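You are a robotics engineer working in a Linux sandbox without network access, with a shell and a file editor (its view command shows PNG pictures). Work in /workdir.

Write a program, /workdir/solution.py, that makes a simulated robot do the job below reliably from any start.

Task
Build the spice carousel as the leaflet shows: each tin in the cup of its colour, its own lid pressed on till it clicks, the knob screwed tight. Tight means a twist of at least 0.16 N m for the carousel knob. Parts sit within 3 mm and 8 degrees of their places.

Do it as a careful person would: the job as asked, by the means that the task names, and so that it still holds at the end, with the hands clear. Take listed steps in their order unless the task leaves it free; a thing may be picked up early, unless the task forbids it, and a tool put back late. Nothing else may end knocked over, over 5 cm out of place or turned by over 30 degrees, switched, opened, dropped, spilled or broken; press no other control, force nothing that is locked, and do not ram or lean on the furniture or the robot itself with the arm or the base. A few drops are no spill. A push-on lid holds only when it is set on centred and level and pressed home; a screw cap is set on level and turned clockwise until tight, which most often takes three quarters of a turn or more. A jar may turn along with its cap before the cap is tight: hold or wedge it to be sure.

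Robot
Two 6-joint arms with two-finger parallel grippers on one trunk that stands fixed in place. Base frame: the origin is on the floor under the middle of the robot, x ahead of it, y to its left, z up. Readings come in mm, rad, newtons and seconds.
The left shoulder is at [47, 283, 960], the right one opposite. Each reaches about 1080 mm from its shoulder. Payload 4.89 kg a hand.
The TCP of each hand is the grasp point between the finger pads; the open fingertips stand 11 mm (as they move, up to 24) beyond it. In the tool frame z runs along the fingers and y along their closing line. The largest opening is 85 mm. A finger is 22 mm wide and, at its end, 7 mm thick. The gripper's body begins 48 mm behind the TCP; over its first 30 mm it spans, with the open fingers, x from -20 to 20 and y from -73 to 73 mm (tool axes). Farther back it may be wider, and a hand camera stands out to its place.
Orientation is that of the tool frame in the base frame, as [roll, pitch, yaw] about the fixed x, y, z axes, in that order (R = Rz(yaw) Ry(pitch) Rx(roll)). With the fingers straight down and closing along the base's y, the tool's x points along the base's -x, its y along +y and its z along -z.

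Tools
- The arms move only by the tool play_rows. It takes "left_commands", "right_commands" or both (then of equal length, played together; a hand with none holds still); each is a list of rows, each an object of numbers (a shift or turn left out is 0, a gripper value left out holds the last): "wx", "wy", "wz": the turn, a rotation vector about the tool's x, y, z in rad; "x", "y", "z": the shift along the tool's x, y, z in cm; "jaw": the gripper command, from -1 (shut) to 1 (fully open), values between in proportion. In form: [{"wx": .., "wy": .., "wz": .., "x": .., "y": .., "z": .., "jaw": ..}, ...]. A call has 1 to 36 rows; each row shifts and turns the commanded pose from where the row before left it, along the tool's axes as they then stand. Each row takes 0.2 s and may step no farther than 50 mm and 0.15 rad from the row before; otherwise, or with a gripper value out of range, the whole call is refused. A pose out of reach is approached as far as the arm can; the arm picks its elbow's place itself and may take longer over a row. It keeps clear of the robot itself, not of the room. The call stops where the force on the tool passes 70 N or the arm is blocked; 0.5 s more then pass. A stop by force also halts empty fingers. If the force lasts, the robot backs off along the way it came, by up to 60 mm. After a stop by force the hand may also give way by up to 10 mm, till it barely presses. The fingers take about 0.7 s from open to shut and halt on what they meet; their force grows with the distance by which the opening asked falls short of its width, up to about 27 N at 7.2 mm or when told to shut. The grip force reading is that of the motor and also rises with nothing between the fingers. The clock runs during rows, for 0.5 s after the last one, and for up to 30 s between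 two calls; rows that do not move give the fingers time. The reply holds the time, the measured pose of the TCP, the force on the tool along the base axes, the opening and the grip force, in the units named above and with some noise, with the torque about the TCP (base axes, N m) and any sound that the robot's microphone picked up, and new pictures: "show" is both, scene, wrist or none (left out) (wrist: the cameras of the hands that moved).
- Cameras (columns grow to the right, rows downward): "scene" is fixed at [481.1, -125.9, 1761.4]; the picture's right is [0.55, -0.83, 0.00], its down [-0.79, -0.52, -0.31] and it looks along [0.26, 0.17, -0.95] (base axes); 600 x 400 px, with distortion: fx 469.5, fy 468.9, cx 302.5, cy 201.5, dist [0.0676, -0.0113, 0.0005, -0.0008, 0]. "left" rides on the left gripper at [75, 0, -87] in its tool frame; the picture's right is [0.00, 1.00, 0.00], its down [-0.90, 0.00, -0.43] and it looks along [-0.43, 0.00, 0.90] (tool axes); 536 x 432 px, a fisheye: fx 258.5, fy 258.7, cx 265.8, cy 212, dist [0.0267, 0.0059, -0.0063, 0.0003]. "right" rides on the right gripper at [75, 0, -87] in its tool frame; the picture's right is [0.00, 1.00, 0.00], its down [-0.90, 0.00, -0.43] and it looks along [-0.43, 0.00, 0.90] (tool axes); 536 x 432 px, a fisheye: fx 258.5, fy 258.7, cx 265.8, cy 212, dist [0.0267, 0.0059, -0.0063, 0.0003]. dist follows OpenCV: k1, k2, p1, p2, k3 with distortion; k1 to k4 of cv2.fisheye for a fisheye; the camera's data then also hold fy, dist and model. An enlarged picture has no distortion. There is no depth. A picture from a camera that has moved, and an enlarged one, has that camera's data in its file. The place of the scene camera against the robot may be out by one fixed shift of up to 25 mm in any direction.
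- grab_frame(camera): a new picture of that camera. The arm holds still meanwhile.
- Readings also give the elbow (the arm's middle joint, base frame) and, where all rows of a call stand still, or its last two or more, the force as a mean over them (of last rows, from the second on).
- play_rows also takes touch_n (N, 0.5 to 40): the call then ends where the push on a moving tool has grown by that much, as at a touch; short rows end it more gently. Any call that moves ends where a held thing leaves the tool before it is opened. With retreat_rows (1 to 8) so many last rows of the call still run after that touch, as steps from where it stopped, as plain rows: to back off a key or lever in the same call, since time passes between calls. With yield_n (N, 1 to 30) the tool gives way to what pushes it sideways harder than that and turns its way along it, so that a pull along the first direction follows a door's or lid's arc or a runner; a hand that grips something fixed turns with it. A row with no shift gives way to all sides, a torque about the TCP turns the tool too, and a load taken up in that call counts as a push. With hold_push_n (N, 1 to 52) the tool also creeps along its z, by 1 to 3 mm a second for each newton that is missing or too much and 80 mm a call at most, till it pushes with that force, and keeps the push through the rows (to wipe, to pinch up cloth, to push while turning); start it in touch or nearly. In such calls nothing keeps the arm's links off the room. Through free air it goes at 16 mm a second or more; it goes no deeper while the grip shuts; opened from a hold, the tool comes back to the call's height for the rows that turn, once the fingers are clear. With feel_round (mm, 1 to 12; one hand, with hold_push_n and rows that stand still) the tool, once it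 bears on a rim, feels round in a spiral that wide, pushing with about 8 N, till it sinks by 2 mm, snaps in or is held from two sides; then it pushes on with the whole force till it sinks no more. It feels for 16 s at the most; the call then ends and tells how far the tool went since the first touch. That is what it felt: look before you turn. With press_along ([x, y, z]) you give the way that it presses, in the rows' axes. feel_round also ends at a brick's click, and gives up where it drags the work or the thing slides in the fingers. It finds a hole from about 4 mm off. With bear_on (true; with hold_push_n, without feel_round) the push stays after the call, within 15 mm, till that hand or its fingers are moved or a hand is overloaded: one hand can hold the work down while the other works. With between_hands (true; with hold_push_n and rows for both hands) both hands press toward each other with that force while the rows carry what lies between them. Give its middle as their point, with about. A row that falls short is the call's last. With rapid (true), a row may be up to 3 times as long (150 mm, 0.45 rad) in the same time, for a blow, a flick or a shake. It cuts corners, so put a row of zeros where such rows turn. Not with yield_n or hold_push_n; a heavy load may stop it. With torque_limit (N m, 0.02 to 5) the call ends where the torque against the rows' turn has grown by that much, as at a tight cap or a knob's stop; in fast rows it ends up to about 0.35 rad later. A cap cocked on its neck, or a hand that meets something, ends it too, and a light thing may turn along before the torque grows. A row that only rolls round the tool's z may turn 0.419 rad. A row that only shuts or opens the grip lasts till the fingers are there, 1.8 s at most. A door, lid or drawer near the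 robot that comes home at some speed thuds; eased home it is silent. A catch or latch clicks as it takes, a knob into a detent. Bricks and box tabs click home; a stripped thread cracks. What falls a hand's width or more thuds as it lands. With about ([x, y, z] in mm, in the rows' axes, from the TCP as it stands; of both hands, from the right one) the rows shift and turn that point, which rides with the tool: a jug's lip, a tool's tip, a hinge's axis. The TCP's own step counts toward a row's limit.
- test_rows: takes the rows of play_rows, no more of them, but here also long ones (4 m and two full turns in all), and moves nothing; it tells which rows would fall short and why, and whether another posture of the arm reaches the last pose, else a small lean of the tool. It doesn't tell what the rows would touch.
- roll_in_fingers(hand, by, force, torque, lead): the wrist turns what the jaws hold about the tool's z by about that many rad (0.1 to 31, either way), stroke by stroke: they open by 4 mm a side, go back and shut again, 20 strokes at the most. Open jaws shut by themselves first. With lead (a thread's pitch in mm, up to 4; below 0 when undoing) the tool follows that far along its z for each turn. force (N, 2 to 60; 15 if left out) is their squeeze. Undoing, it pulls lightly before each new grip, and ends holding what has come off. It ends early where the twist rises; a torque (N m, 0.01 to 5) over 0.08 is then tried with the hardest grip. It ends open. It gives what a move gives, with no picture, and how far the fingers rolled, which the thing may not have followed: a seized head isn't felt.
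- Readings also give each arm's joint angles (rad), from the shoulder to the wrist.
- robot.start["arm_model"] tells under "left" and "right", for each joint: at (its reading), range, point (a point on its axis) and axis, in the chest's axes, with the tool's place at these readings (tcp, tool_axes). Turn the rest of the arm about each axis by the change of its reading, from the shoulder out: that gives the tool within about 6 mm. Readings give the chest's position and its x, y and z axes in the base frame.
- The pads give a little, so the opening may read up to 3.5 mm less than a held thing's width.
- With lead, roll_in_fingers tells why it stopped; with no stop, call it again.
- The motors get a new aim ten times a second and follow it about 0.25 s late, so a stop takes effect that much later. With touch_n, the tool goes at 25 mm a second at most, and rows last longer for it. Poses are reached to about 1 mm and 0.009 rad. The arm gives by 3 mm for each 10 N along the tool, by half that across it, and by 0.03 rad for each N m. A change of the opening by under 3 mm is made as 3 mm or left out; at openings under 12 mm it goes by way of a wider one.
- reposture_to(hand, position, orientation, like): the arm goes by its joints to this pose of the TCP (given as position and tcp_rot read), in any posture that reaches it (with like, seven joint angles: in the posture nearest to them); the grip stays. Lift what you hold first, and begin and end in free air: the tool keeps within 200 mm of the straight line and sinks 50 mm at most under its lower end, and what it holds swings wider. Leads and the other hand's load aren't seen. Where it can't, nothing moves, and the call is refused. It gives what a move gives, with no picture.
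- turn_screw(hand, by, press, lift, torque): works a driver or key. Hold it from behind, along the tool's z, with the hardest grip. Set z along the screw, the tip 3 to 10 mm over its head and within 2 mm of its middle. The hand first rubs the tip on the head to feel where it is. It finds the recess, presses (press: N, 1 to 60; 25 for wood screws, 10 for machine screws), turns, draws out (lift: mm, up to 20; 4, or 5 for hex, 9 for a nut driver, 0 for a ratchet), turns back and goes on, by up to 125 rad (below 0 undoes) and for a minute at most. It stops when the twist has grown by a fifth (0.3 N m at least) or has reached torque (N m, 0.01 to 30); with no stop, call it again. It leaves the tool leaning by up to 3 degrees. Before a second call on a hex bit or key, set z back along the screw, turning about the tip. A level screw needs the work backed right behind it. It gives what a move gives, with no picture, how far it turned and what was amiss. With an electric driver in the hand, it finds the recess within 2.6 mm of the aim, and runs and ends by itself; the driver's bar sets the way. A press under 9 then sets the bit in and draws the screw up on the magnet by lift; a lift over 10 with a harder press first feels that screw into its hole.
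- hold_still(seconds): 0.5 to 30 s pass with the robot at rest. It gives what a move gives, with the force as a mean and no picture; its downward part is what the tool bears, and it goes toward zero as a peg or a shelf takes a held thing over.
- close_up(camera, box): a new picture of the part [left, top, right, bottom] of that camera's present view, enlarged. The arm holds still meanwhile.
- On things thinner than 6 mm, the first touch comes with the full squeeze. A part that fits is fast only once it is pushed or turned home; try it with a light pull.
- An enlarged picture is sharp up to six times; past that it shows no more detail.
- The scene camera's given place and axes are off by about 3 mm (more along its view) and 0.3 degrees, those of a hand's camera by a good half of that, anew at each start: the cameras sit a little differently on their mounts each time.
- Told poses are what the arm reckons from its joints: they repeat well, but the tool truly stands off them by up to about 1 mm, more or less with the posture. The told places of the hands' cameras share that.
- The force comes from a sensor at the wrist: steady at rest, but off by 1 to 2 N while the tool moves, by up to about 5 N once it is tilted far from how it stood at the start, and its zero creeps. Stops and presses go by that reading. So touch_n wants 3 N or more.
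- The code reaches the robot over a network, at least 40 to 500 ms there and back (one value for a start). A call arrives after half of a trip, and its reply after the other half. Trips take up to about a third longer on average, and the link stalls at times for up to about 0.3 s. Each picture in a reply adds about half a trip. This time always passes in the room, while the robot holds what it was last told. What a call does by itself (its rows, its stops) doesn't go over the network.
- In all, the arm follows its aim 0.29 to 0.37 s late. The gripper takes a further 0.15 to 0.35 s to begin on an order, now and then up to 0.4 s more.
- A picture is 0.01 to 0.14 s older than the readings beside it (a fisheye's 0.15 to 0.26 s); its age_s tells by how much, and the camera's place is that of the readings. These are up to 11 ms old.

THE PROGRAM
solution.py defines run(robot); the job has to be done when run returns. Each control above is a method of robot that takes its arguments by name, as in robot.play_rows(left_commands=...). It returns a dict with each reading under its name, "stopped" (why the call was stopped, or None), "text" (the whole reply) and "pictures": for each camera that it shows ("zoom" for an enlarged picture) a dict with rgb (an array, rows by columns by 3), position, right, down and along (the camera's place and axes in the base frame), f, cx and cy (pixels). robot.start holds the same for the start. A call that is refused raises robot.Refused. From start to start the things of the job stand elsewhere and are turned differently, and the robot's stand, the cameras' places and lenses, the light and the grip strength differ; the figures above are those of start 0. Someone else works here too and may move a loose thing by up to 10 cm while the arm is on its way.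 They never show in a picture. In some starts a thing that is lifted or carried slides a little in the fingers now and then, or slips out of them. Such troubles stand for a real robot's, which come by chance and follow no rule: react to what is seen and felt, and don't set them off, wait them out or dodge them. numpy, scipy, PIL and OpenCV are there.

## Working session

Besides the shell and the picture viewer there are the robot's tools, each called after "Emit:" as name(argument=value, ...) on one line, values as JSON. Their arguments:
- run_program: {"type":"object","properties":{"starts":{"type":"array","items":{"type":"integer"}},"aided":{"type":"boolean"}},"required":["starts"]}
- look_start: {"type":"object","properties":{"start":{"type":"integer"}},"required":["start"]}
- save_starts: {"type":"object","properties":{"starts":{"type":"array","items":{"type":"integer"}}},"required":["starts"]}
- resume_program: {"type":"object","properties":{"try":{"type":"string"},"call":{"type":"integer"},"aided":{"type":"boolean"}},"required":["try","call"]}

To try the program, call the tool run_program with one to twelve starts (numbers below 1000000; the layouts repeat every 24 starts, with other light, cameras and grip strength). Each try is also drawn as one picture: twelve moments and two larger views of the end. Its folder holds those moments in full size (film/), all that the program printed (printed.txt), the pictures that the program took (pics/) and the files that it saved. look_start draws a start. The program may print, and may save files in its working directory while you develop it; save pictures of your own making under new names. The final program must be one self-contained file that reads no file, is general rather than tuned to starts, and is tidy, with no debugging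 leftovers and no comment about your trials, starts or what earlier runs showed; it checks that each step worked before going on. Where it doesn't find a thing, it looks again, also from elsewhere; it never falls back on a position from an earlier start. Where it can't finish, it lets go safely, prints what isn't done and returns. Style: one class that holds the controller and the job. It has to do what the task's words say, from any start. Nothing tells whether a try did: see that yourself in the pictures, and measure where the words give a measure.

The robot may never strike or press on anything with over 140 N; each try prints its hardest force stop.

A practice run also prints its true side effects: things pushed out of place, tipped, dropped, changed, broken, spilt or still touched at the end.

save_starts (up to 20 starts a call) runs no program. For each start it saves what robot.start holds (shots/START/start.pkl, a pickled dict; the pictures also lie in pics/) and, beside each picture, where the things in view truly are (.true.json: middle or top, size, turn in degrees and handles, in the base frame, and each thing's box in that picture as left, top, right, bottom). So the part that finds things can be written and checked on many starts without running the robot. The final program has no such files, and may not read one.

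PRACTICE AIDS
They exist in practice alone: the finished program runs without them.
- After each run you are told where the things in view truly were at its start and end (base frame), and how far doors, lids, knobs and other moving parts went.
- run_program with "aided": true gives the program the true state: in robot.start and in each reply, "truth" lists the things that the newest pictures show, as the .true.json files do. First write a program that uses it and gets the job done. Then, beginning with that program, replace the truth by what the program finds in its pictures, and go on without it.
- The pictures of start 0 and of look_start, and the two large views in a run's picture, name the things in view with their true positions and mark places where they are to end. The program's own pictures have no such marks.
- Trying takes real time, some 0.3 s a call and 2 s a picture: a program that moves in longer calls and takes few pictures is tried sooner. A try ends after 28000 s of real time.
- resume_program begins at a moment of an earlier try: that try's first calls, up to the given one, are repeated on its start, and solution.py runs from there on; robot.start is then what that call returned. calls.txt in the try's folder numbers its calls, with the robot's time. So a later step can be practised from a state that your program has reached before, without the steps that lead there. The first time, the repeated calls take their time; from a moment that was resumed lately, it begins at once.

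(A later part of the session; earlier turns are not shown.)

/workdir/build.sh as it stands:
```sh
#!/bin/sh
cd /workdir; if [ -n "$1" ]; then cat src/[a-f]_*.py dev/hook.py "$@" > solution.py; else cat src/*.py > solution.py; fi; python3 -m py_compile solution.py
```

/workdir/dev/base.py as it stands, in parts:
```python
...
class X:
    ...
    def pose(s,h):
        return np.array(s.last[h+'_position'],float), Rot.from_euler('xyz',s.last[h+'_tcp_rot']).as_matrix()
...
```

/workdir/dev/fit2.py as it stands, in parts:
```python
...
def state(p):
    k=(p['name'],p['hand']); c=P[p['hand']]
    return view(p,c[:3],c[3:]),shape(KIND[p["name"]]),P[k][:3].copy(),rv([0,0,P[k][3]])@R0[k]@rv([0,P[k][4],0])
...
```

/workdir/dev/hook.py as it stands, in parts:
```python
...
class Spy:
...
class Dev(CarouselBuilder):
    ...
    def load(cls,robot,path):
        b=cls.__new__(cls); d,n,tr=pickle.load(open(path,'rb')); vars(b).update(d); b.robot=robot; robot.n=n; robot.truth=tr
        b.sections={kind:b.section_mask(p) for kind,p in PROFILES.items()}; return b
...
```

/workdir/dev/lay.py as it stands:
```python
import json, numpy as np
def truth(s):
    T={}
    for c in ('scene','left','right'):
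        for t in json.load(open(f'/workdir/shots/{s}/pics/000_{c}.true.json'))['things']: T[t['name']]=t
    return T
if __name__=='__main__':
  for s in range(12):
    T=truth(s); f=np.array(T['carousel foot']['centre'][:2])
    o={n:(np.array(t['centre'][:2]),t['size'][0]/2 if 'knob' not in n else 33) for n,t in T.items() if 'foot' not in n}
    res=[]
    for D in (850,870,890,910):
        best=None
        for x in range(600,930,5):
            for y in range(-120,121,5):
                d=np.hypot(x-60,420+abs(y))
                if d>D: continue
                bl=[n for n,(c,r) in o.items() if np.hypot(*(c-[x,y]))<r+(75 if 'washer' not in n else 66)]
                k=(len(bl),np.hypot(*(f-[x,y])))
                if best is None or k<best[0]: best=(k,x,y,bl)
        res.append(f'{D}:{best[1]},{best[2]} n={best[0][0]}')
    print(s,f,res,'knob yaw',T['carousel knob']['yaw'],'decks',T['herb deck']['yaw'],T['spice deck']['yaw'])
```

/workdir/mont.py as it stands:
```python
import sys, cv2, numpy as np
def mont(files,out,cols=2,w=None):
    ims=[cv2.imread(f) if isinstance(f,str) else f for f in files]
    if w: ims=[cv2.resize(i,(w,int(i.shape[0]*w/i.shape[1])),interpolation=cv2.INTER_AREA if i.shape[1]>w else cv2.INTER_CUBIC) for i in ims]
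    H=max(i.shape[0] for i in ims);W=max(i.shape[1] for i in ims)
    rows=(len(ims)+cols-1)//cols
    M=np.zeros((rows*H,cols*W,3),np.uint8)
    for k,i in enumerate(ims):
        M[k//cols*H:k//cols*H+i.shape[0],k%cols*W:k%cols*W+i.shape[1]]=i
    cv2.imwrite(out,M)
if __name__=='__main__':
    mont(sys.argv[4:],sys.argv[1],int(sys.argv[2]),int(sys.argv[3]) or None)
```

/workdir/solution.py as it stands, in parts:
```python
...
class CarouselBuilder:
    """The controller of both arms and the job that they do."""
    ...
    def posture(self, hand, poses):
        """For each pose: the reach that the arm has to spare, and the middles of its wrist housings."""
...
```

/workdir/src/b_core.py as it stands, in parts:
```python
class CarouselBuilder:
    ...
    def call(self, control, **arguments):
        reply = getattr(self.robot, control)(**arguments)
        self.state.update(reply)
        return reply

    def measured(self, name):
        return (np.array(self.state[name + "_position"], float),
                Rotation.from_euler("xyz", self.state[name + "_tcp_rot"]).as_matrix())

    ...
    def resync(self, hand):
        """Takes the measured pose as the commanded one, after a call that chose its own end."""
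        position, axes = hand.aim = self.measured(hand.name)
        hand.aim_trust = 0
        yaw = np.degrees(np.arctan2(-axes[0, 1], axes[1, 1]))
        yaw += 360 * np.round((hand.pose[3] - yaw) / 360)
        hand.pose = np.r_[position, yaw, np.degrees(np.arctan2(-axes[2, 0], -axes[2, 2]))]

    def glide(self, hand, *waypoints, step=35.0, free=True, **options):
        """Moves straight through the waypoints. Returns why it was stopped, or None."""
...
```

View /workdir/runs/008_start0/film.png

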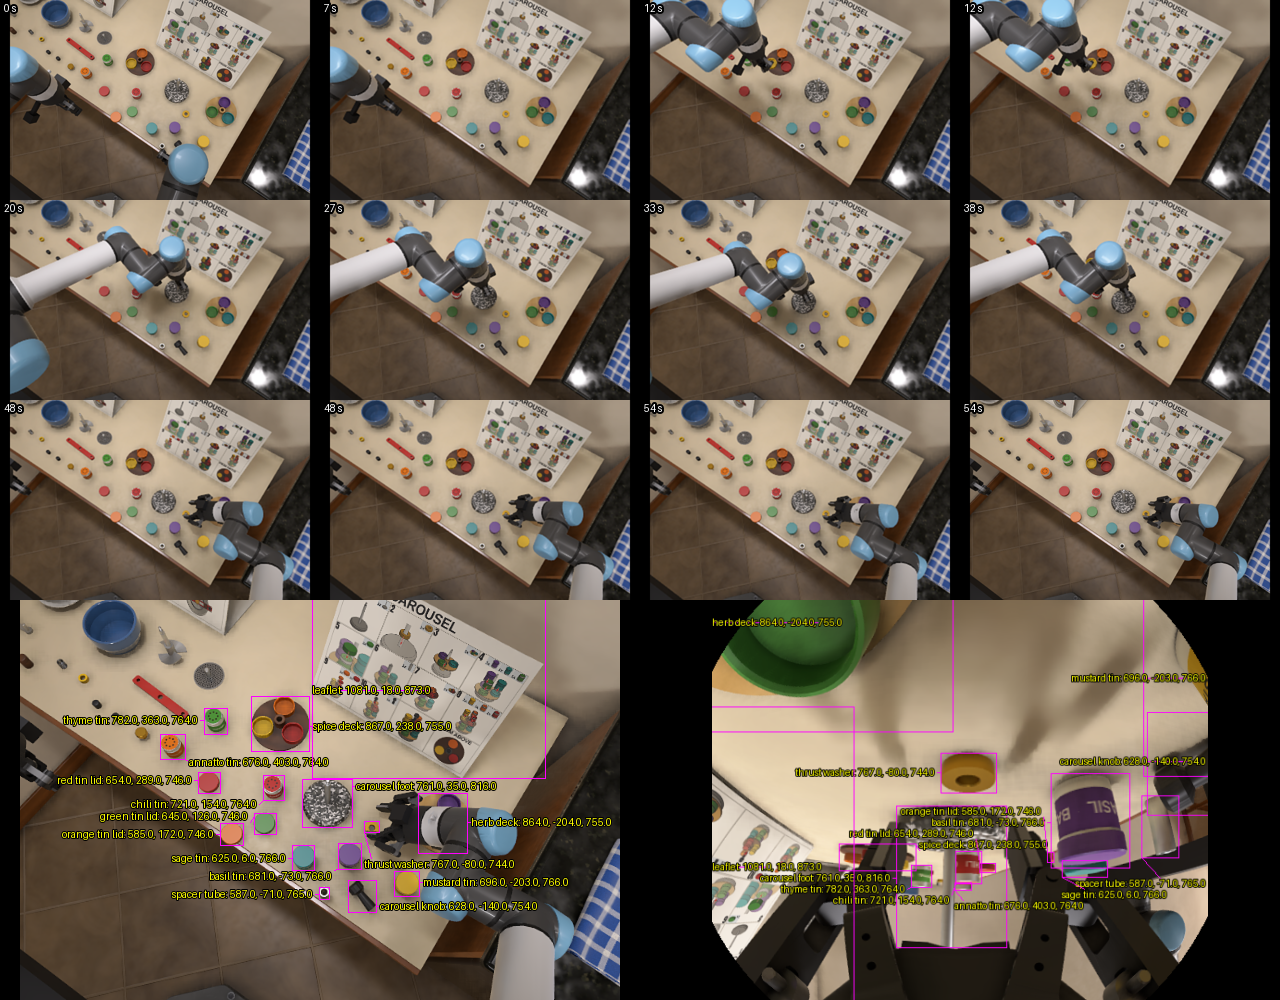

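```bash
cd /workdir && tail -1 runs/008_start0/log.txt | cut -c330-; tail -1 runs/008_start8/log.txt | cut -c330-; python3 - <<'E'
import cv2
from mont import mont
a=cv2.imread('runs/008_start8/film.png')[600:,:]
b=cv2.imread('runs/008_start9/film.png')[600:,:]
mont([a,b],'pics/m.png',1)
import glob
mont(sorted(glob.glob('runs/008_start9/f0*.jpg'))[-4:],'pics/m2.png',4,400)
mont([f'shots/{s}/pics/000_scene.png' for s in range(12)],'pics/m3.png',4,400)
E
```

```text
nt on something, up to 80 N hardest press of base, trunk or arm so far: 79 N stops so far: 1 stopped in row 14 (right hand): the arm was blocked (forearm on something outside); the commanded pose is now the measured one
 [2.793, -3.142] stopped in row 25 (right hand): the force on the tool changed by as much as was asked; the commanded pose now lies on the row's line, as far along as the tool got
```

View /workdir/pics/m.png

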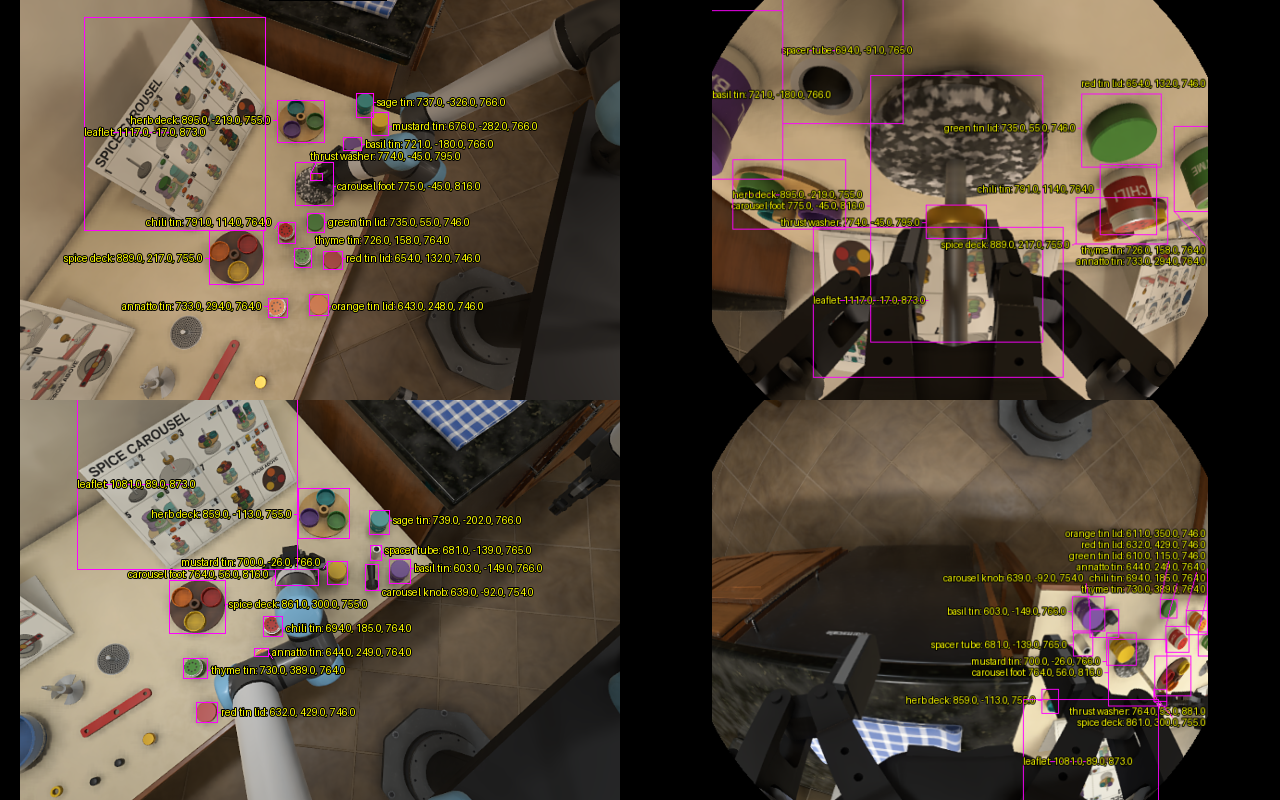

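View /workdir/pics/m2.png

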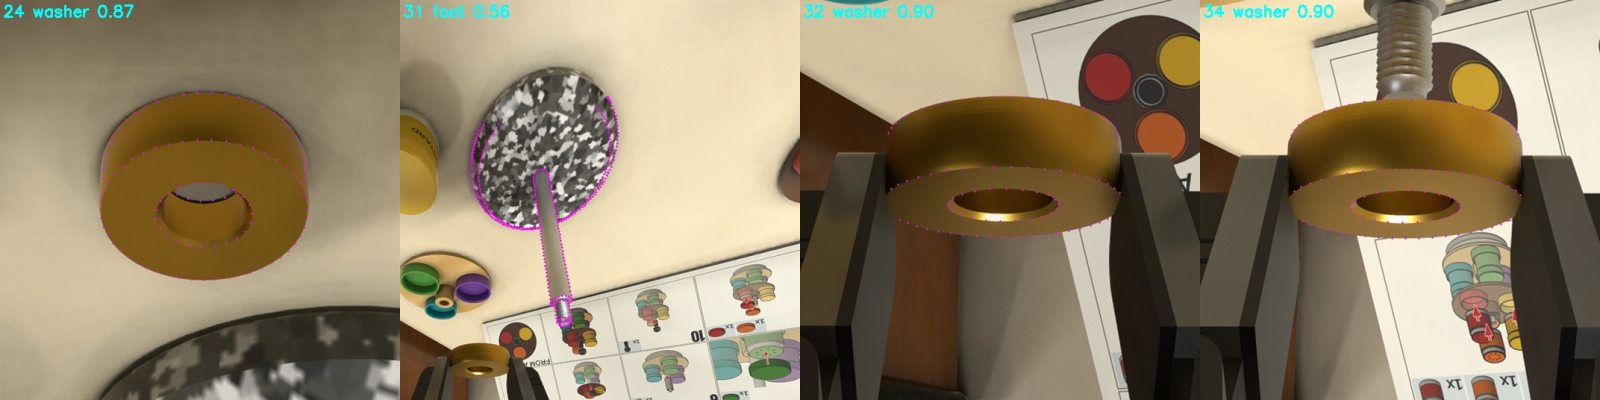

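View /workdir/pics/m3.png

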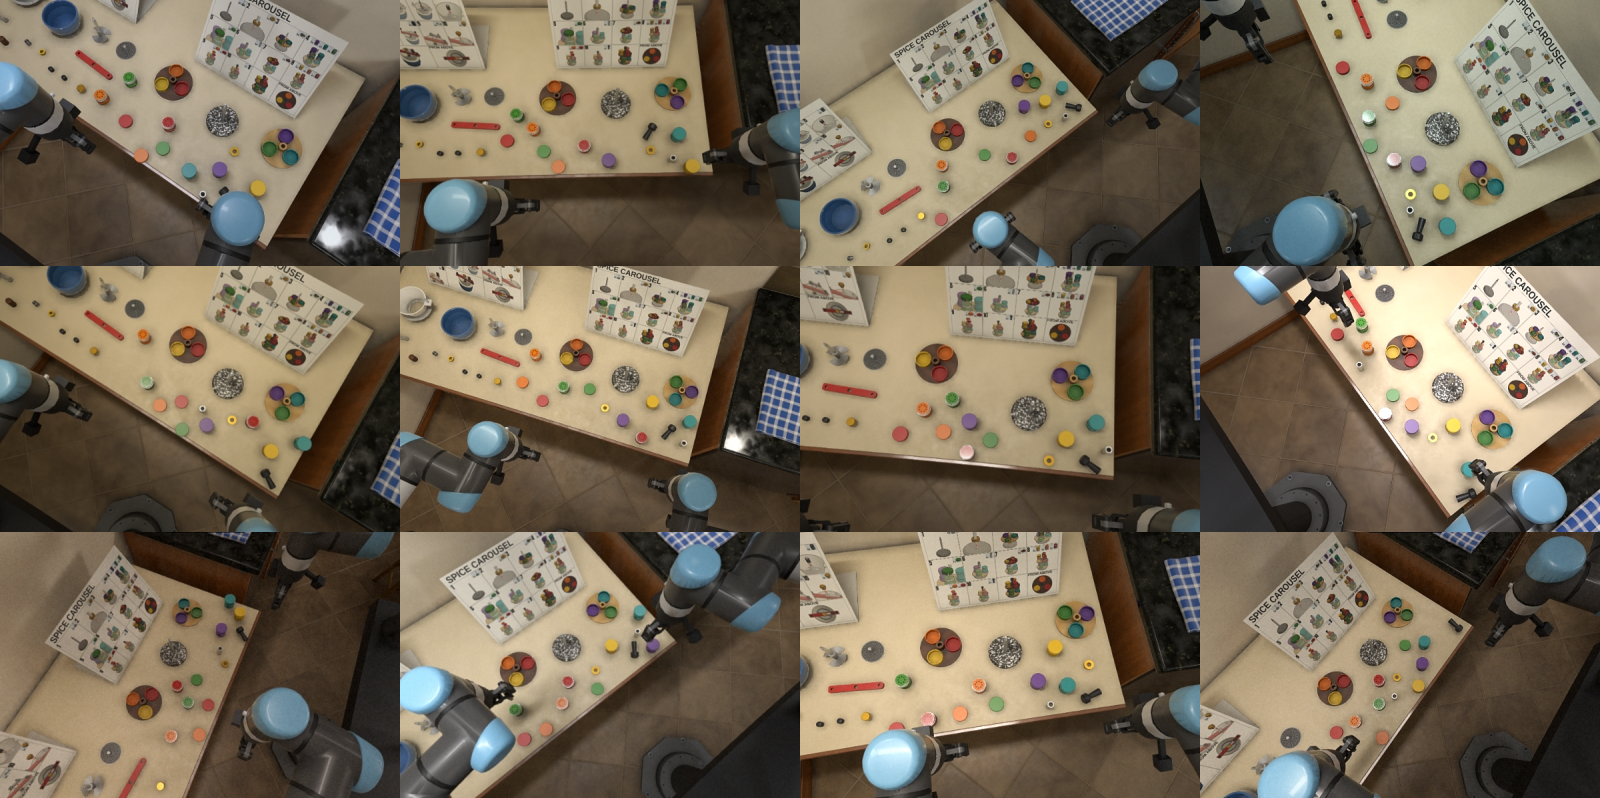

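```bash
cd /workdir && python3 - <<'E'
import cv2,pickle,numpy as np
from mont import mont
d=pickle.load(open('runs/007_start0/survey.pkl','rb')); v=d['views'][0]
s=cv2.imread('shots/0/pics/000_scene.png')
a=cv2.resize(s[130:400,380:600],None,fx=3,fy=3,interpolation=cv2.INTER_CUBIC)
b=cv2.resize(np.clip(v.rgb[...,::-1].astype(float)*1.8,0,255).astype(np.uint8),None,fx=1.5,fy=1.5)
mont([a,b],'pics/m.png',2)
E
cat shots/0/pics/000_scene.json | head -c 600
```

```text
{"position": [481.1, -125.9, 1761.4], "right": [0.5506, -0.8348, 0.0], "down": [-0.7941, -0.5237, -0.3084], "along": [0.2574, 0.1698, -0.9513], "f": 469.5, "cx": 302.5, "cy": 201.5, "fy": 468.9, "dist": [0.0676, -0.0113, 0.0005, -0.0008, 0], "model": "radial", "age_s": 0.05}
```

View /workdir/pics/m.png

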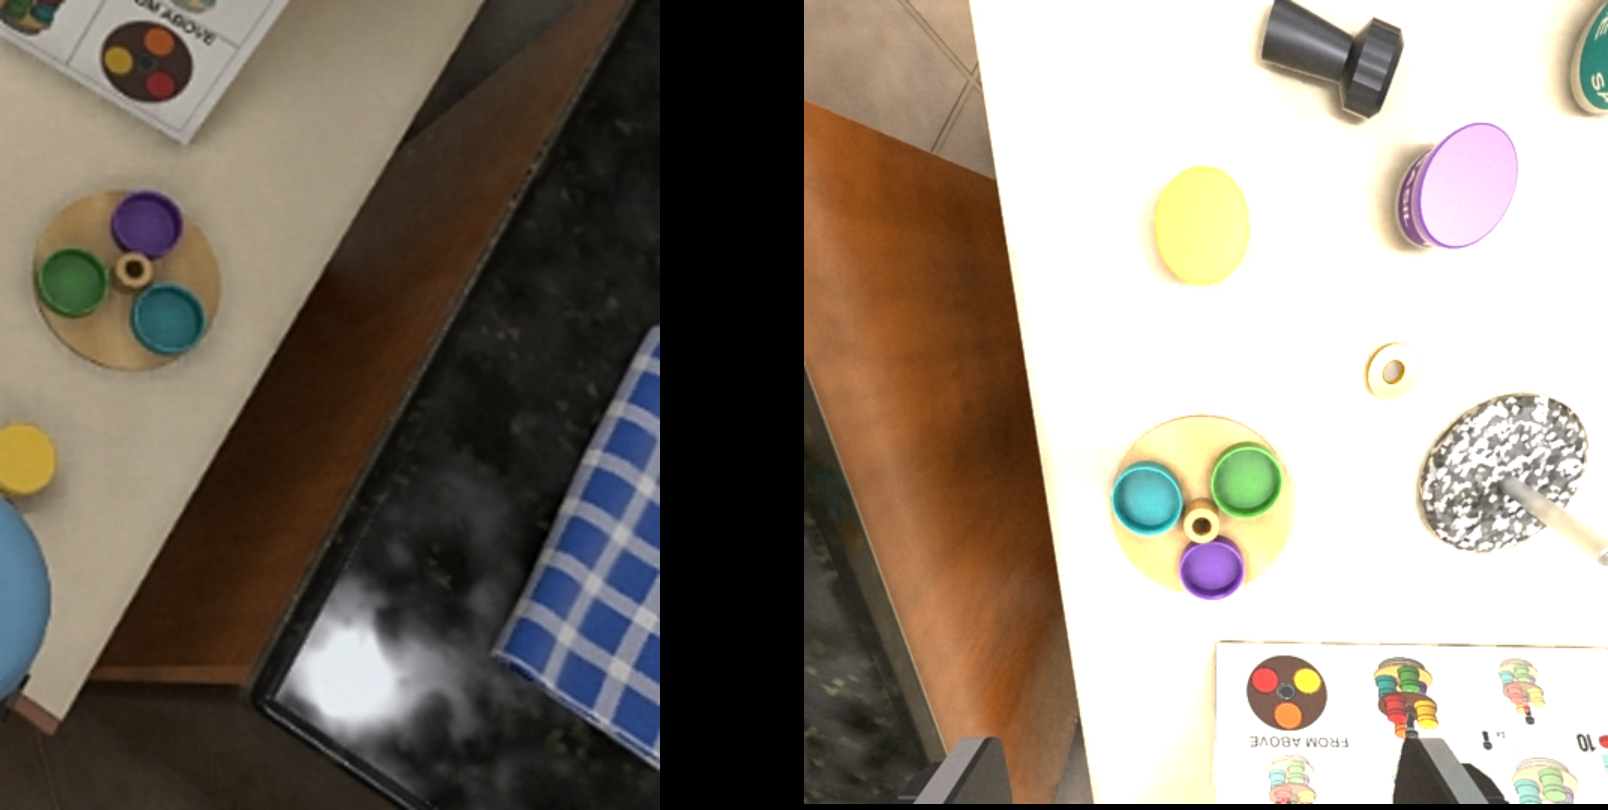

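```bash
cd /workdir && python3 - <<'E'
import cv2,pickle,numpy as np,json
d=pickle.load(open('runs/007_start0/survey.pkl','rb')); v=d['views'][0]
c=json.load(open('shots/0/pics/000_scene.json'))
K=np.array([[c['f'],0,c['cx']],[0,c['fy'],c['cy']],[0,0,1]]); A=np.array([c['right'],c['down'],c['along']])
def sray(u,w):
    p=cv2.undistortPoints(np.array([[[380+u/3,130+w/3]]],float),K,np.array(c['dist']))[0,0]; return np.r_[p,1]@A
def wray(u,w): return np.r_[(np.array([(u-804)/1.5,w/1.5])-v.centre)/v.f,1]@v.axes
def at(o,r,z): return (o+r*(z-o[2])/r[2]).round(0)
o=np.array(c['position'])
print('table edge',[at(o,sray(*p),740) for p in((62,718),(485,0))],[at(v.origin,wray(*p),740) for p in((970,0),(1095,800))])
for z in (860,900,920,950):
    print(z,[at(o,sray(*p),z) for p in((255,700),(630,10),(430,805))],[at(v.origin,wray(*p),z) for p in((805,430),(925,760))])
import sys; sys.path[:0]=['dev','.']
from solution import *
class R: start=pickle.load(open('shots/0/start.pkl','rb'))
b=CarouselBuilder(R()); print(b.posture(b.hands['right'],np.array([[768,-88,797.5,100,40.]])))
m=R.start['arm_model']['right']; print(np.array(m['point']).round(0), np.array(m['axis']).round(2), m['tcp'])
E
```

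```text
table edge [array([ 568., -307.,  740.]), array([1218., -318.,  740.])] [array([ 606., -315.,  740.]), array([1201., -324.,  740.])]
860 [array([ 631., -376.,  860.]), array([1177., -380.,  860.]), array([ 636., -484.,  860.])] [array([ 778., -397.,  860.]), array([1010., -407.,  860.])]
900 [array([ 624., -365.,  900.]), array([1146., -369.,  900.]), array([ 629., -469.,  900.])] [array([ 769., -369.,  900.]), array([ 968., -378.,  900.])]
920 [array([ 621., -359.,  920.]), array([1130., -363.,  920.]), array([ 626., -461.,  920.])] [array([ 764., -355.,  920.]), array([ 947., -363.,  920.])]
950 [array([ 616., -351.,  950.]), array([1107., -355.,  950.]), array([ 620., -449.,  950.])] [array([ 757., -333.,  950.]), array([ 915., -341.,  950.])]
(array([171.07460091]), array([[[ 795.01177309, -241.19137762,  982.88275523],
        [ 695.64678413, -247.20072663,  992.39520464],
        [ 703.49452434, -376.96363726,  992.39520464]]]))
[[  60. -420.    0.]
 [  27. -286.    0.]
 [  27. -286.    0.]
 [ 110. -400.  422.]
 [ 469. -311.  294.]
 [ 438. -188.  294.]
 [ 536. -164.  194.]] [[ 0.    0.    1.  ]
 [-0.24  0.97  0.  ]
 [ 0.    0.    0.  ]
 [-0.24  0.97  0.  ]
 [ 0.24 -0.97  0.  ]
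 [-0.97 -0.24 -0.  ]
 [ 0.    0.   -1.  ]] [535.8, -163.5, 51.9]
```

```bash
cd /workdir && cat > dev/x1.py <<'E'
def run(robot):
    b=Dev.load(Spy(robot),'/workdir/runs/008_start8/ck_washer.pkl'); b.state.update(robot.start); h=b.hands['right']; h.pose[3]=10; b.resync(h)
    b.glide(h,h.pose-[0,0,85,0,0],step=8,free=False)
    for i in range(14):
        b.glide(h,h.pose-[0,0,4,0,0],step=4,free=False); print(b.state['right_position'],b.state['right_force'],b.state['right_wrist_torque'],b.state['stopped'])
        if abs(b.state['right_force'][2])>15: break
    r=b.call('grab_frame',camera='right'); print([ (t['centre'],t['tilt']) for t in r['truth'] if t['name'] in('thrust washer','carousel foot')])
E
./build.sh dev/x1.py
```

```text
(no output)
```

Emit:
resume_program(try="008_start8", call=36, aided=true)

```text
start 8: the program ran to its end; ended at 78 s after 16 calls; force stops 0; side effects: carousel washer is still touched; picture: runs/009_start8/film.png
truly, at the start (base frame, mm): carousel foot middle [868.0, -13.0, 816.0], turned -91.0 degrees; thrust washer middle [653.0, -53.0, 744.0], turned 124.0 degrees; spacer tube middle [694.0, -91.0, 765.0], turned 88.0 degrees; herb deck middle [895.0, -219.0, 755.0], turned -76.0 degrees; thyme tin middle [726.0, 158.0, 764.0], turned -149.0 degrees; sage tin middle [737.0, -326.0, 766.0], turned -120.0 degrees; basil tin middle [721.0, -180.0, 766.0], turned 3.0 degrees; spice deck middle [889.0, 217.0, 755.0], turned -82.0 degrees; chili tin middle [791.0, 114.0, 764.0], turned -170.0 degrees; annatto tin middle [733.0, 294.0, 764.0], turned -169.0 degrees; mustard tin middle [676.0, -282.0, 766.0], turned 118.0 degrees; green tin lid middle [735.0, 55.0, 746.0], turned -137.0 degrees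; red tin lid middle [654.0, 132.0, 746.0], turned -123.0 degrees; orange tin lid middle [643.0, 248.0, 746.0], turned -169.0 degrees; carousel knob middle [633.0, -205.0, 754.0], turned 140.0 degrees; thumb nut middle [700.0, 454.0, 751.0], turned -91.0 degrees
truly, at the end (base frame, mm): carousel foot middle [775.0, -45.0, 816.0], turned -91.0 degrees; thrust washer middle [775.0, -45.0, 763.0], turned 124.0 degrees; spacer tube middle [694.0, -91.0, 765.0], turned 88.0 degrees; herb deck middle [895.0, -219.0, 755.0], turned -76.0 degrees; thyme tin middle [726.0, 158.0, 764.0], turned -149.0 degrees; sage tin middle [737.0, -326.0, 766.0], turned -120.0 degrees; basil tin middle [721.0, -180.0, 766.0], turned 3.0 degrees; spice deck middle [889.0, 217.0, 755.0], turned -82.0 degrees; chili tin middle [791.0, 114.0, 764.0], turned -170.0 degrees; annatto tin middle [733.0, 294.0, 764.0], turned -169.0 degrees; mustard tin middle [676.0, -282.0, 766.0], turned 118.0 degrees; green tin lid middle [735.0, 55.0, 746.0], turned -137.0 degrees; red tin lid middle [654.0, 132.0, 746.0], turned -123.0 degrees; orange tin lid middle [643.0, 248.0, 746.0], turned -169.0 degrees; carousel knob middle [633.0, -205.0, 754.0], turned 140.0 degrees; leaflet middle [1117.0, -17.0, 873.0], turned -91.0 degrees
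[766.2, -46.8, 836.2] [0.9, -0.4, 1.2] [-0.06, 0.26, 0.12] None
[766.4, -46.7, 832.1] [0.4, 0.5, 0.4] [-0.15, 0.13, 0.02] None
[766.4, -46.6, 828.2] [0.1, -0.9, 0.8] [0.01, 0.13, 0.14] None
[766.2, -46.7, 824.4] [-0.4, 0.6, 0.4] [-0.14, 0.03, 0.0] None
[766.4, -46.6, 820.0] [0.3, -0.7, 0.9] [-0.02, 0.14, 0.13] None
[766.1, -46.8, 816.2] [-0.2, 0.1, 0.0] [-0.1, 0.02, 0.05] None
[766.1, -46.6, 812.1] [-0.1, 0.7, 0.0] [-0.17, 0.05, -0.01] None
[766.2, -46.6, 807.9] [-0.6, 0.1, 1.2] [-0.13, 0.1, 0.03] None
[766.4, -46.9, 804.2] [-0.3, 1.4, 1.7] [0.02, 0.14, 0.13] None
[766.6, -47.0, 799.9] [-0.5, 1.8, 0.1] [-0.19, 0.03, -0.05] None
[766.5, -46.8, 795.8] [0.3, -0.2, 0.4] [-0.04, 0.11, 0.12] None
[766.5, -46.7, 791.9] [0.5, -0.2, 0.1] [-0.07, 0.1, 0.09] None
[766.3, -46.8, 787.8] [-0.3, -0.1, 1.2] [-0.09, 0.11, 0.06] None
[766.6, -46.8, 784.2] [-0.7, -0.3, 2.0] [-0.06, -0.01, 0.07] None
[([775.0, -45.0, 816.0], 0), ([775.0, -45.0, 763.0], 0)]
```

```bash
cd /workdir && cat > dev/x1.py <<'E'
def run(robot):
    b=Dev.load(Spy(robot),'/workdir/runs/008_start9/ck_washer.pkl'); b.state.update(robot.start); h=b.hands['left']; h.pose[3]=-30; b.resync(h)
    def show():
        print(b.state['time_s'],b.state['left_position'],b.state['left_force'],b.state['stopped'], [l for l in b.state['text'].split('\n') if not l.startswith(('left','right','time','chest','truth'))])
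        r=b.call('grab_frame',camera='left'); print([ (t['centre'],t['tilt']) for t in r['truth'] if t['name'] in('thrust washer','carousel foot')])
    show()
    down=(-h.aim[1][2]).tolist()
    b.call('play_rows',left_commands=[{}]*3,hold_push_n=5,feel_round=3,press_along=down); show()
    b.resync(h)
    b.glide(h,np.r_[h.pose[:2],790,h.pose[3:]],step=5,free=False,touch_n=8); show()
E
./build.sh dev/x1.py
```

```text
(no output)
```

Emit:
resume_program(try="008_start9", call=36, aided=true)

```text
start 9: the program ran to its end; ended at 74 s after 5 calls; force stops 0; side effects: carousel washer is still touched; picture: runs/010_start9/film.png
truly, at the start (base frame, mm): carousel foot middle [813.0, 106.0, 816.0], turned -93.0 degrees; thrust washer middle [670.0, 76.0, 744.0], turned -106.0 degrees; spacer tube middle [681.0, -139.0, 765.0], turned -36.0 degrees; herb deck middle [859.0, -113.0, 755.0], turned -76.0 degrees; thyme tin middle [730.0, 389.0, 764.0], turned 95.0 degrees; sage tin middle [739.0, -202.0, 766.0], turned 10.0 degrees; basil tin middle [603.0, -149.0, 766.0], turned 141.0 degrees; spice deck middle [861.0, 300.0, 755.0], turned -69.0 degrees; chili tin middle [694.0, 185.0, 764.0], turned -113.0 degrees; annatto tin middle [644.0, 249.0, 764.0], turned 75.0 degrees; mustard tin middle [700.0, -26.0, 766.0], turned 174.0 degrees; green tin lid middle [610.0, 115.0, 746.0], turned 149.0 degrees; red tin lid middle [632.0, 429.0, 746.0], turned 53.0 degrees; orange tin lid middle [611.0, 350.0, 746.0], turned -137.0 degrees; carousel knob middle [639.0, -92.0, 754.0], turned -39.0 degrees; thumb nut middle [665.0, 560.0, 751.0], turned -91.0 degrees
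truly, at the end (base frame, mm): carousel foot middle [764.0, 56.0, 816.0], turned -92.0 degrees; thrust washer middle [764.0, 55.0, 768.0], turned -106.0 degrees; spacer tube middle [681.0, -139.0, 765.0], turned -36.0 degrees; herb deck middle [859.0, -113.0, 755.0], turned -76.0 degrees; thyme tin middle [730.0, 389.0, 764.0], turned 95.0 degrees; sage tin middle [739.0, -202.0, 766.0], turned 10.0 degrees; basil tin middle [603.0, -149.0, 766.0], turned 141.0 degrees; spice deck middle [861.0, 300.0, 755.0], turned -69.0 degrees; chili tin middle [694.0, 185.0, 764.0], turned -113.0 degrees; annatto tin middle [644.0, 249.0, 764.0], turned 75.0 degrees; mustard tin middle [700.0, -26.0, 766.0], turned 174.0 degrees; green tin lid middle [610.0, 115.0, 746.0], turned 149.0 degrees; red tin lid middle [632.0, 429.0, 746.0], turned 53.0 degrees; orange tin lid middle [611.0, 350.0, 746.0], turned -137.0 degrees; carousel knob middle [639.0, -92.0, 754.0], turned -39.0 degrees; leaflet middle [1081.0, 89.0, 873.0], turned -91.0 degrees
57.7 [756.2, 59.9, 902.5] [2.1, -1.6, 0.3] stopped in row 7 (left hand): the force on the tool changed by as much as was asked; the commanded pose now lies on the row's line, as far along as the tool got ["stopped in row 7 (left hand): the force on the tool changed by as much as was asked; the commanded pose now lies on the row's line, as far along as the tool got"]
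[([764.0, 56.0, 816.0], 0), ([764.0, 55.0, 881.0], 1)]
70.7 [756.3, 60.5, 822.9] [1.5, -1.6, 0.7] None []
[([764.0, 56.0, 816.0], 0), ([764.0, 55.0, 801.0], 1)]
73.3 [756.0, 59.9, 789.7] [1.9, -1.3, 0.7] None []
[([764.0, 56.0, 816.0], 0), ([764.0, 55.0, 768.0], 0)]
```

```bash
cd /workdir && cat > dev/x1.py <<'E'
def run(robot):
    b=Dev.load(Spy(robot),'/workdir/runs/008_start9/ck_washer.pkl'); b.state.update(robot.start); h=b.hands['left']; h.pose[3]=-30; b.resync(h)
    def show(tag):
        print(tag,b.state['time_s'],b.state['left_position'],b.state['left_force'],(b.state['stopped'] or '')[:0], [l[:260] for l in b.state['text'].split('\n') if not l.startswith(('left','right','time','chest','truth'))])
    def tr():
        r=b.call('grab_frame',camera='left'); print('   ',[ (t['centre'],t['tilt']) for t in r['truth'] if t['name'] in('thrust washer','carousel foot')])
    c=np.array([756.3,60.5,908,-30,h.pose[4]])
    for off in ([1.8,0],[0,1.8],[-1.5,-1.5]):
        b.glide(h,np.r_[h.pose[:2],c[2:]]); b.glide(h,c+[*off,0,0,0])
        st=b.glide(h,h.pose-[0,0,12,0,0],step=2,free=False,touch_n=5); print('touch',off,bool(st),b.state['left_position'])
        if st:
            b.call('play_rows',left_commands=[{}]*3,hold_push_n=5,feel_round=3,press_along=(-h.aim[1][2]).tolist()); show('feel'); tr(); b.resync(h)
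E
./build.sh dev/x1.py
```

```text
(no output)
```

Emit:
resume_program(try="008_start9", call=36, aided=true)

```text
start 9: the program ran to its end; ended at 100 s after 15 calls; force stops 0; side effects: carousel washer is still touched; picture: runs/011_start9/film.png
truly, at the start (base frame, mm): carousel foot middle [813.0, 106.0, 816.0], turned -93.0 degrees; thrust washer middle [670.0, 76.0, 744.0], turned -106.0 degrees; spacer tube middle [681.0, -139.0, 765.0], turned -36.0 degrees; herb deck middle [859.0, -113.0, 755.0], turned -76.0 degrees; thyme tin middle [730.0, 389.0, 764.0], turned 95.0 degrees; sage tin middle [739.0, -202.0, 766.0], turned 10.0 degrees; basil tin middle [603.0, -149.0, 766.0], turned 141.0 degrees; spice deck middle [861.0, 300.0, 755.0], turned -69.0 degrees; chili tin middle [694.0, 185.0, 764.0], turned -113.0 degrees; annatto tin middle [644.0, 249.0, 764.0], turned 75.0 degrees; mustard tin middle [700.0, -26.0, 766.0], turned 174.0 degrees; green tin lid middle [610.0, 115.0, 746.0], turned 149.0 degrees; red tin lid middle [632.0, 429.0, 746.0], turned 53.0 degrees; orange tin lid middle [611.0, 350.0, 746.0], turned -137.0 degrees; carousel knob middle [639.0, -92.0, 754.0], turned -39.0 degrees; thumb nut middle [665.0, 560.0, 751.0], turned -91.0 degrees
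truly, at the end (base frame, mm): carousel foot middle [764.0, 56.0, 816.0], turned -92.0 degrees; thrust washer middle [763.0, 55.0, 809.0], turned -106.0 degrees; spacer tube middle [681.0, -139.0, 765.0], turned -36.0 degrees; herb deck middle [859.0, -113.0, 755.0], turned -76.0 degrees; thyme tin middle [730.0, 389.0, 764.0], turned 95.0 degrees; sage tin middle [739.0, -202.0, 766.0], turned 10.0 degrees; basil tin middle [603.0, -149.0, 766.0], turned 141.0 degrees; spice deck middle [861.0, 300.0, 755.0], turned -69.0 degrees; chili tin middle [694.0, 185.0, 764.0], turned -113.0 degrees; annatto tin middle [644.0, 249.0, 764.0], turned 75.0 degrees; mustard tin middle [700.0, -26.0, 766.0], turned 174.0 degrees; green tin lid middle [610.0, 115.0, 746.0], turned 149.0 degrees; red tin lid middle [632.0, 429.0, 746.0], turned 53.0 degrees; orange tin lid middle [611.0, 350.0, 746.0], turned -137.0 degrees; carousel knob middle [639.0, -92.0, 754.0], turned -39.0 degrees; leaflet middle [1081.0, 89.0, 873.0], turned -91.0 degrees
touch [1.8, 0] True [758.3, 60.3, 904.0]
feel 72.0 [756.4, 60.4, 829.5] [1.9, -1.5, 1.0]  ['the left tool went since the first touch: [-1.7, -0.1, -74.7]']
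    [([764.0, 56.0, 816.0], 0), ([764.0, 56.0, 808.0], 1)]
touch [0, 1.8] True [756.1, 61.3, 902.5]
feel 86.1 [756.1, 60.8, 827.7] [1.7, -1.7, 0.7]  ['the left tool went since the first touch: [-0.1, -0.5, -74.7]']
    [([764.0, 56.0, 816.0], 0), ([764.0, 56.0, 806.0], 1)]
touch [-1.5, -1.5] True [755.1, 59.7, 902.4]
feel 99.8 [755.2, 60.4, 830.6] [1.9, -2.2, 0.9]  ['the left tool went since the first touch: [0.3, 0.9, -72.2]']
    [([764.0, 56.0, 816.0], 0), ([763.0, 55.0, 809.0], 0)]
```

```bash
cd /workdir && python3 - <<'E'
import sys; sys.path[:0]=['dev','.']
from lay import *
for s in range(12):
    T=truth(s); f=np.array(T['carousel foot']['centre'][:2]); nut=np.array(T['thumb nut']['centre'][:2])
    o={n:(np.array(t['centre'][:2]),t['size'][0]/2 if 'knob' not in n else 30) for n,t in T.items() if 'foot' not in n}
    res=[]
    for D1,D2 in ((850,860),(865,890),(875,920),(875,950)):
        best=None
        for x in range(int(nut[0]-100+75),930,5):
            for y in range(-200,201,5):
                d1=np.hypot(x-60,420-abs(y)); d2=np.hypot(x-60,420+abs(y))
                if d1>D1 or d2>D2: continue
                bl=[n for n,(c,r) in o.items() if np.hypot(*(c-[x,y]))<r+(76 if 'washer' not in n else 70)]
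                k=(len(bl),np.hypot(*(f-[x,y])))
                if best is None or k<best[0]: best=(k,x,y,bl)
        res.append(f'{best[1]},{best[2]} n={best[0][0]}')
    print(s,f,'edge',nut[0]-100,nut[1]-805,'minx',min(c[0]-r for c,r in o.values()),'miny',min(c[1]-r for c,r in o.values()),res)
E
```

```text
0 [836.  12.] edge 565.0 -315.0 minx 561.5 miny -273.0 ['800,10 n=0', '825,20 n=0', '835,15 n=0', '835,15 n=0']
1 [903.  10.] edge 635.0 -315.0 minx 631.5 miny -275.0 ['800,10 n=0', '825,20 n=0', '845,35 n=0', '845,35 n=0']
2 [894. 103.] edge 636.0 -245.0 minx 657.5 miny -209.5 ['766,70 n=1', '821,40 n=1', '821,95 n=0', '861,90 n=0']
3 [903.  93.] edge 635.0 -244.0 minx 646.5 miny -203.5 ['795,25 n=2', '815,50 n=1', '805,115 n=0', '865,80 n=0']
4 [848. -13.] edge 600.0 -351.0 minx 601.5 miny -353.5 ['800,-15 n=0', '825,-20 n=0', '835,-15 n=0', '835,-15 n=0']Traceback (most recent call last):
  File "<stdin>", line 4, in <module>
KeyError: 'thumb nut'
```

```bash
cd /workdir && cat > dev/x1.py <<'E'
def run(robot):
    b=Dev(Spy(robot)); h=b.hands['right']
    def probe(tag,start,way,n):
        start=np.array(start,float); way=np.array(way+[0,0],float)
        b.glide(h,np.r_[h.pose[:2],1000,h.pose[3:]],np.r_[start[:2],1000,start[3:]],start)
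        for i in range(n):
            st=b.glide(h,h.pose+way,free=False)
            err=b.measured('right')[0]-h.pose[:3]
            if st or np.linalg.norm(err)>1.6 or 'leant' in b.state['text']: break
        print(tag,i,h.pose.round(0),'err',err.round(1),'housing',b.posture(h,h.pose[None])[1][0,1:].round(0).tolist(),'elbow',b.state['right_elbow'],[l[:80] for l in b.state['text'].split('\n') if 'leant' in l])
        b.glide(h,start)
    probe('A',[930,-290,950,10,50],[0,0,-3],35)
    probe('C',[768,-88,830,100,40],[0,0,-3],20)
    probe('B',[930,-120,825,10,55],[0,-3,0],45)
    probe('D',[800,-290,900,10,50],[3,0,0],40)
E
./build.sh dev/x1.py
```

```text
(no output)
```

Emit:
run_program(starts=[0], aided=true)

```text
start 0: the program ran to its end; ended at 91 s after 61 calls; force stops 0; side effects: none; picture: runs/012_start0/film.png
truly, at the start (base frame, mm): carousel foot middle [836.0, 12.0, 816.0], turned -63.0 degrees; thrust washer middle [767.0, -80.0, 744.0], turned 124.0 degrees; spacer tube middle [587.0, -71.0, 765.0], turned -125.0 degrees; herb deck middle [864.0, -204.0, 755.0], turned -139.0 degrees; thyme tin middle [782.0, 363.0, 764.0], turned -147.0 degrees; sage tin middle [625.0, 6.0, 766.0], turned -45.0 degrees; basil tin middle [681.0, -73.0, 766.0], turned -126.0 degrees; spice deck middle [867.0, 238.0, 755.0], turned -70.0 degrees; chili tin middle [721.0, 154.0, 764.0], turned 87.0 degrees; annatto tin middle [676.0, 403.0, 764.0], turned 84.0 degrees; mustard tin middle [696.0, -203.0, 766.0], turned 144.0 degrees; green tin lid middle [645.0, 126.0, 746.0], turned -141.0 degrees; red tin lid middle [654.0, 289.0, 746.0], turned -61.0 degrees; orange tin lid middle [585.0, 172.0, 746.0], turned -133.0 degrees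; carousel knob middle [628.0, -140.0, 754.0], turned -107.0 degrees; thumb nut middle [665.0, 490.0, 751.0], turned -91.0 degrees
truly, at the end (base frame, mm): carousel foot middle [836.0, 12.0, 816.0], turned -63.0 degrees; thrust washer middle [767.0, -80.0, 744.0], turned 124.0 degrees; spacer tube middle [587.0, -71.0, 765.0], turned -125.0 degrees; herb deck middle [864.0, -204.0, 755.0], turned -139.0 degrees; thyme tin middle [782.0, 363.0, 764.0], turned -147.0 degrees; sage tin middle [625.0, 6.0, 766.0], turned -45.0 degrees; basil tin middle [681.0, -73.0, 766.0], turned -126.0 degrees; spice deck middle [867.0, 238.0, 755.0], turned -70.0 degrees; chili tin middle [721.0, 154.0, 764.0], turned 87.0 degrees; annatto tin middle [676.0, 403.0, 764.0], turned 84.0 degrees; mustard tin middle [696.0, -203.0, 766.0], turned 144.0 degrees; green tin lid middle [645.0, 126.0, 746.0], turned -141.0 degrees; red tin lid middle [654.0, 289.0, 746.0], turned -61.0 degrees; orange tin lid middle [585.0, 172.0, 746.0], turned -133.0 degrees; carousel knob middle [628.0, -140.0, 754.0], turned -107.0 degrees; tea towel middle [827.0, -630.0, 917.0], its own corners [[710.0, -796.0, 915.0], [715.0, -794.0, 917.0], [714.0, -787.0, 918.0], [714.0, -782.0, 920.0]], 27% lying open
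A 16 [ 930. -290.  899.   10.   50.] err [0.2 0.4 1.1] housing [[682.0, -319.0, 979.0], [675.0, -449.0, 979.0]] elbow [381.1, -431.0, 1238.0] ['the right forearm leant on something, up to 11 N']
C 15 [768. -88. 782. 100.  40.] err [0.7 0.3 3.3] housing [[696.0, -247.0, 977.0], [703.0, -377.0, 977.0]] elbow [394.9, -393.1, 1219.9] ['the right forearm leant on something, up to 17 N']
B 0 [ 930. -123.  825.   10.   55.] err [-0.6  4.7  0.7] housing [[678.0, -168.0, 882.0], [702.0, -296.0, 882.0]] elbow [428.1, -343.2, 1159.1] ['the right forearm leant on something, up to 29 N']
D 18 [ 857. -290.  900.   10.   50.] err [0.1 0.1 0.1] housing [[609.0, -318.0, 980.0], [602.0, -448.0, 980.0]] elbow [345.1, -428.8, 1275.0] ['the right forearm leant on something, up to 4 N']
```

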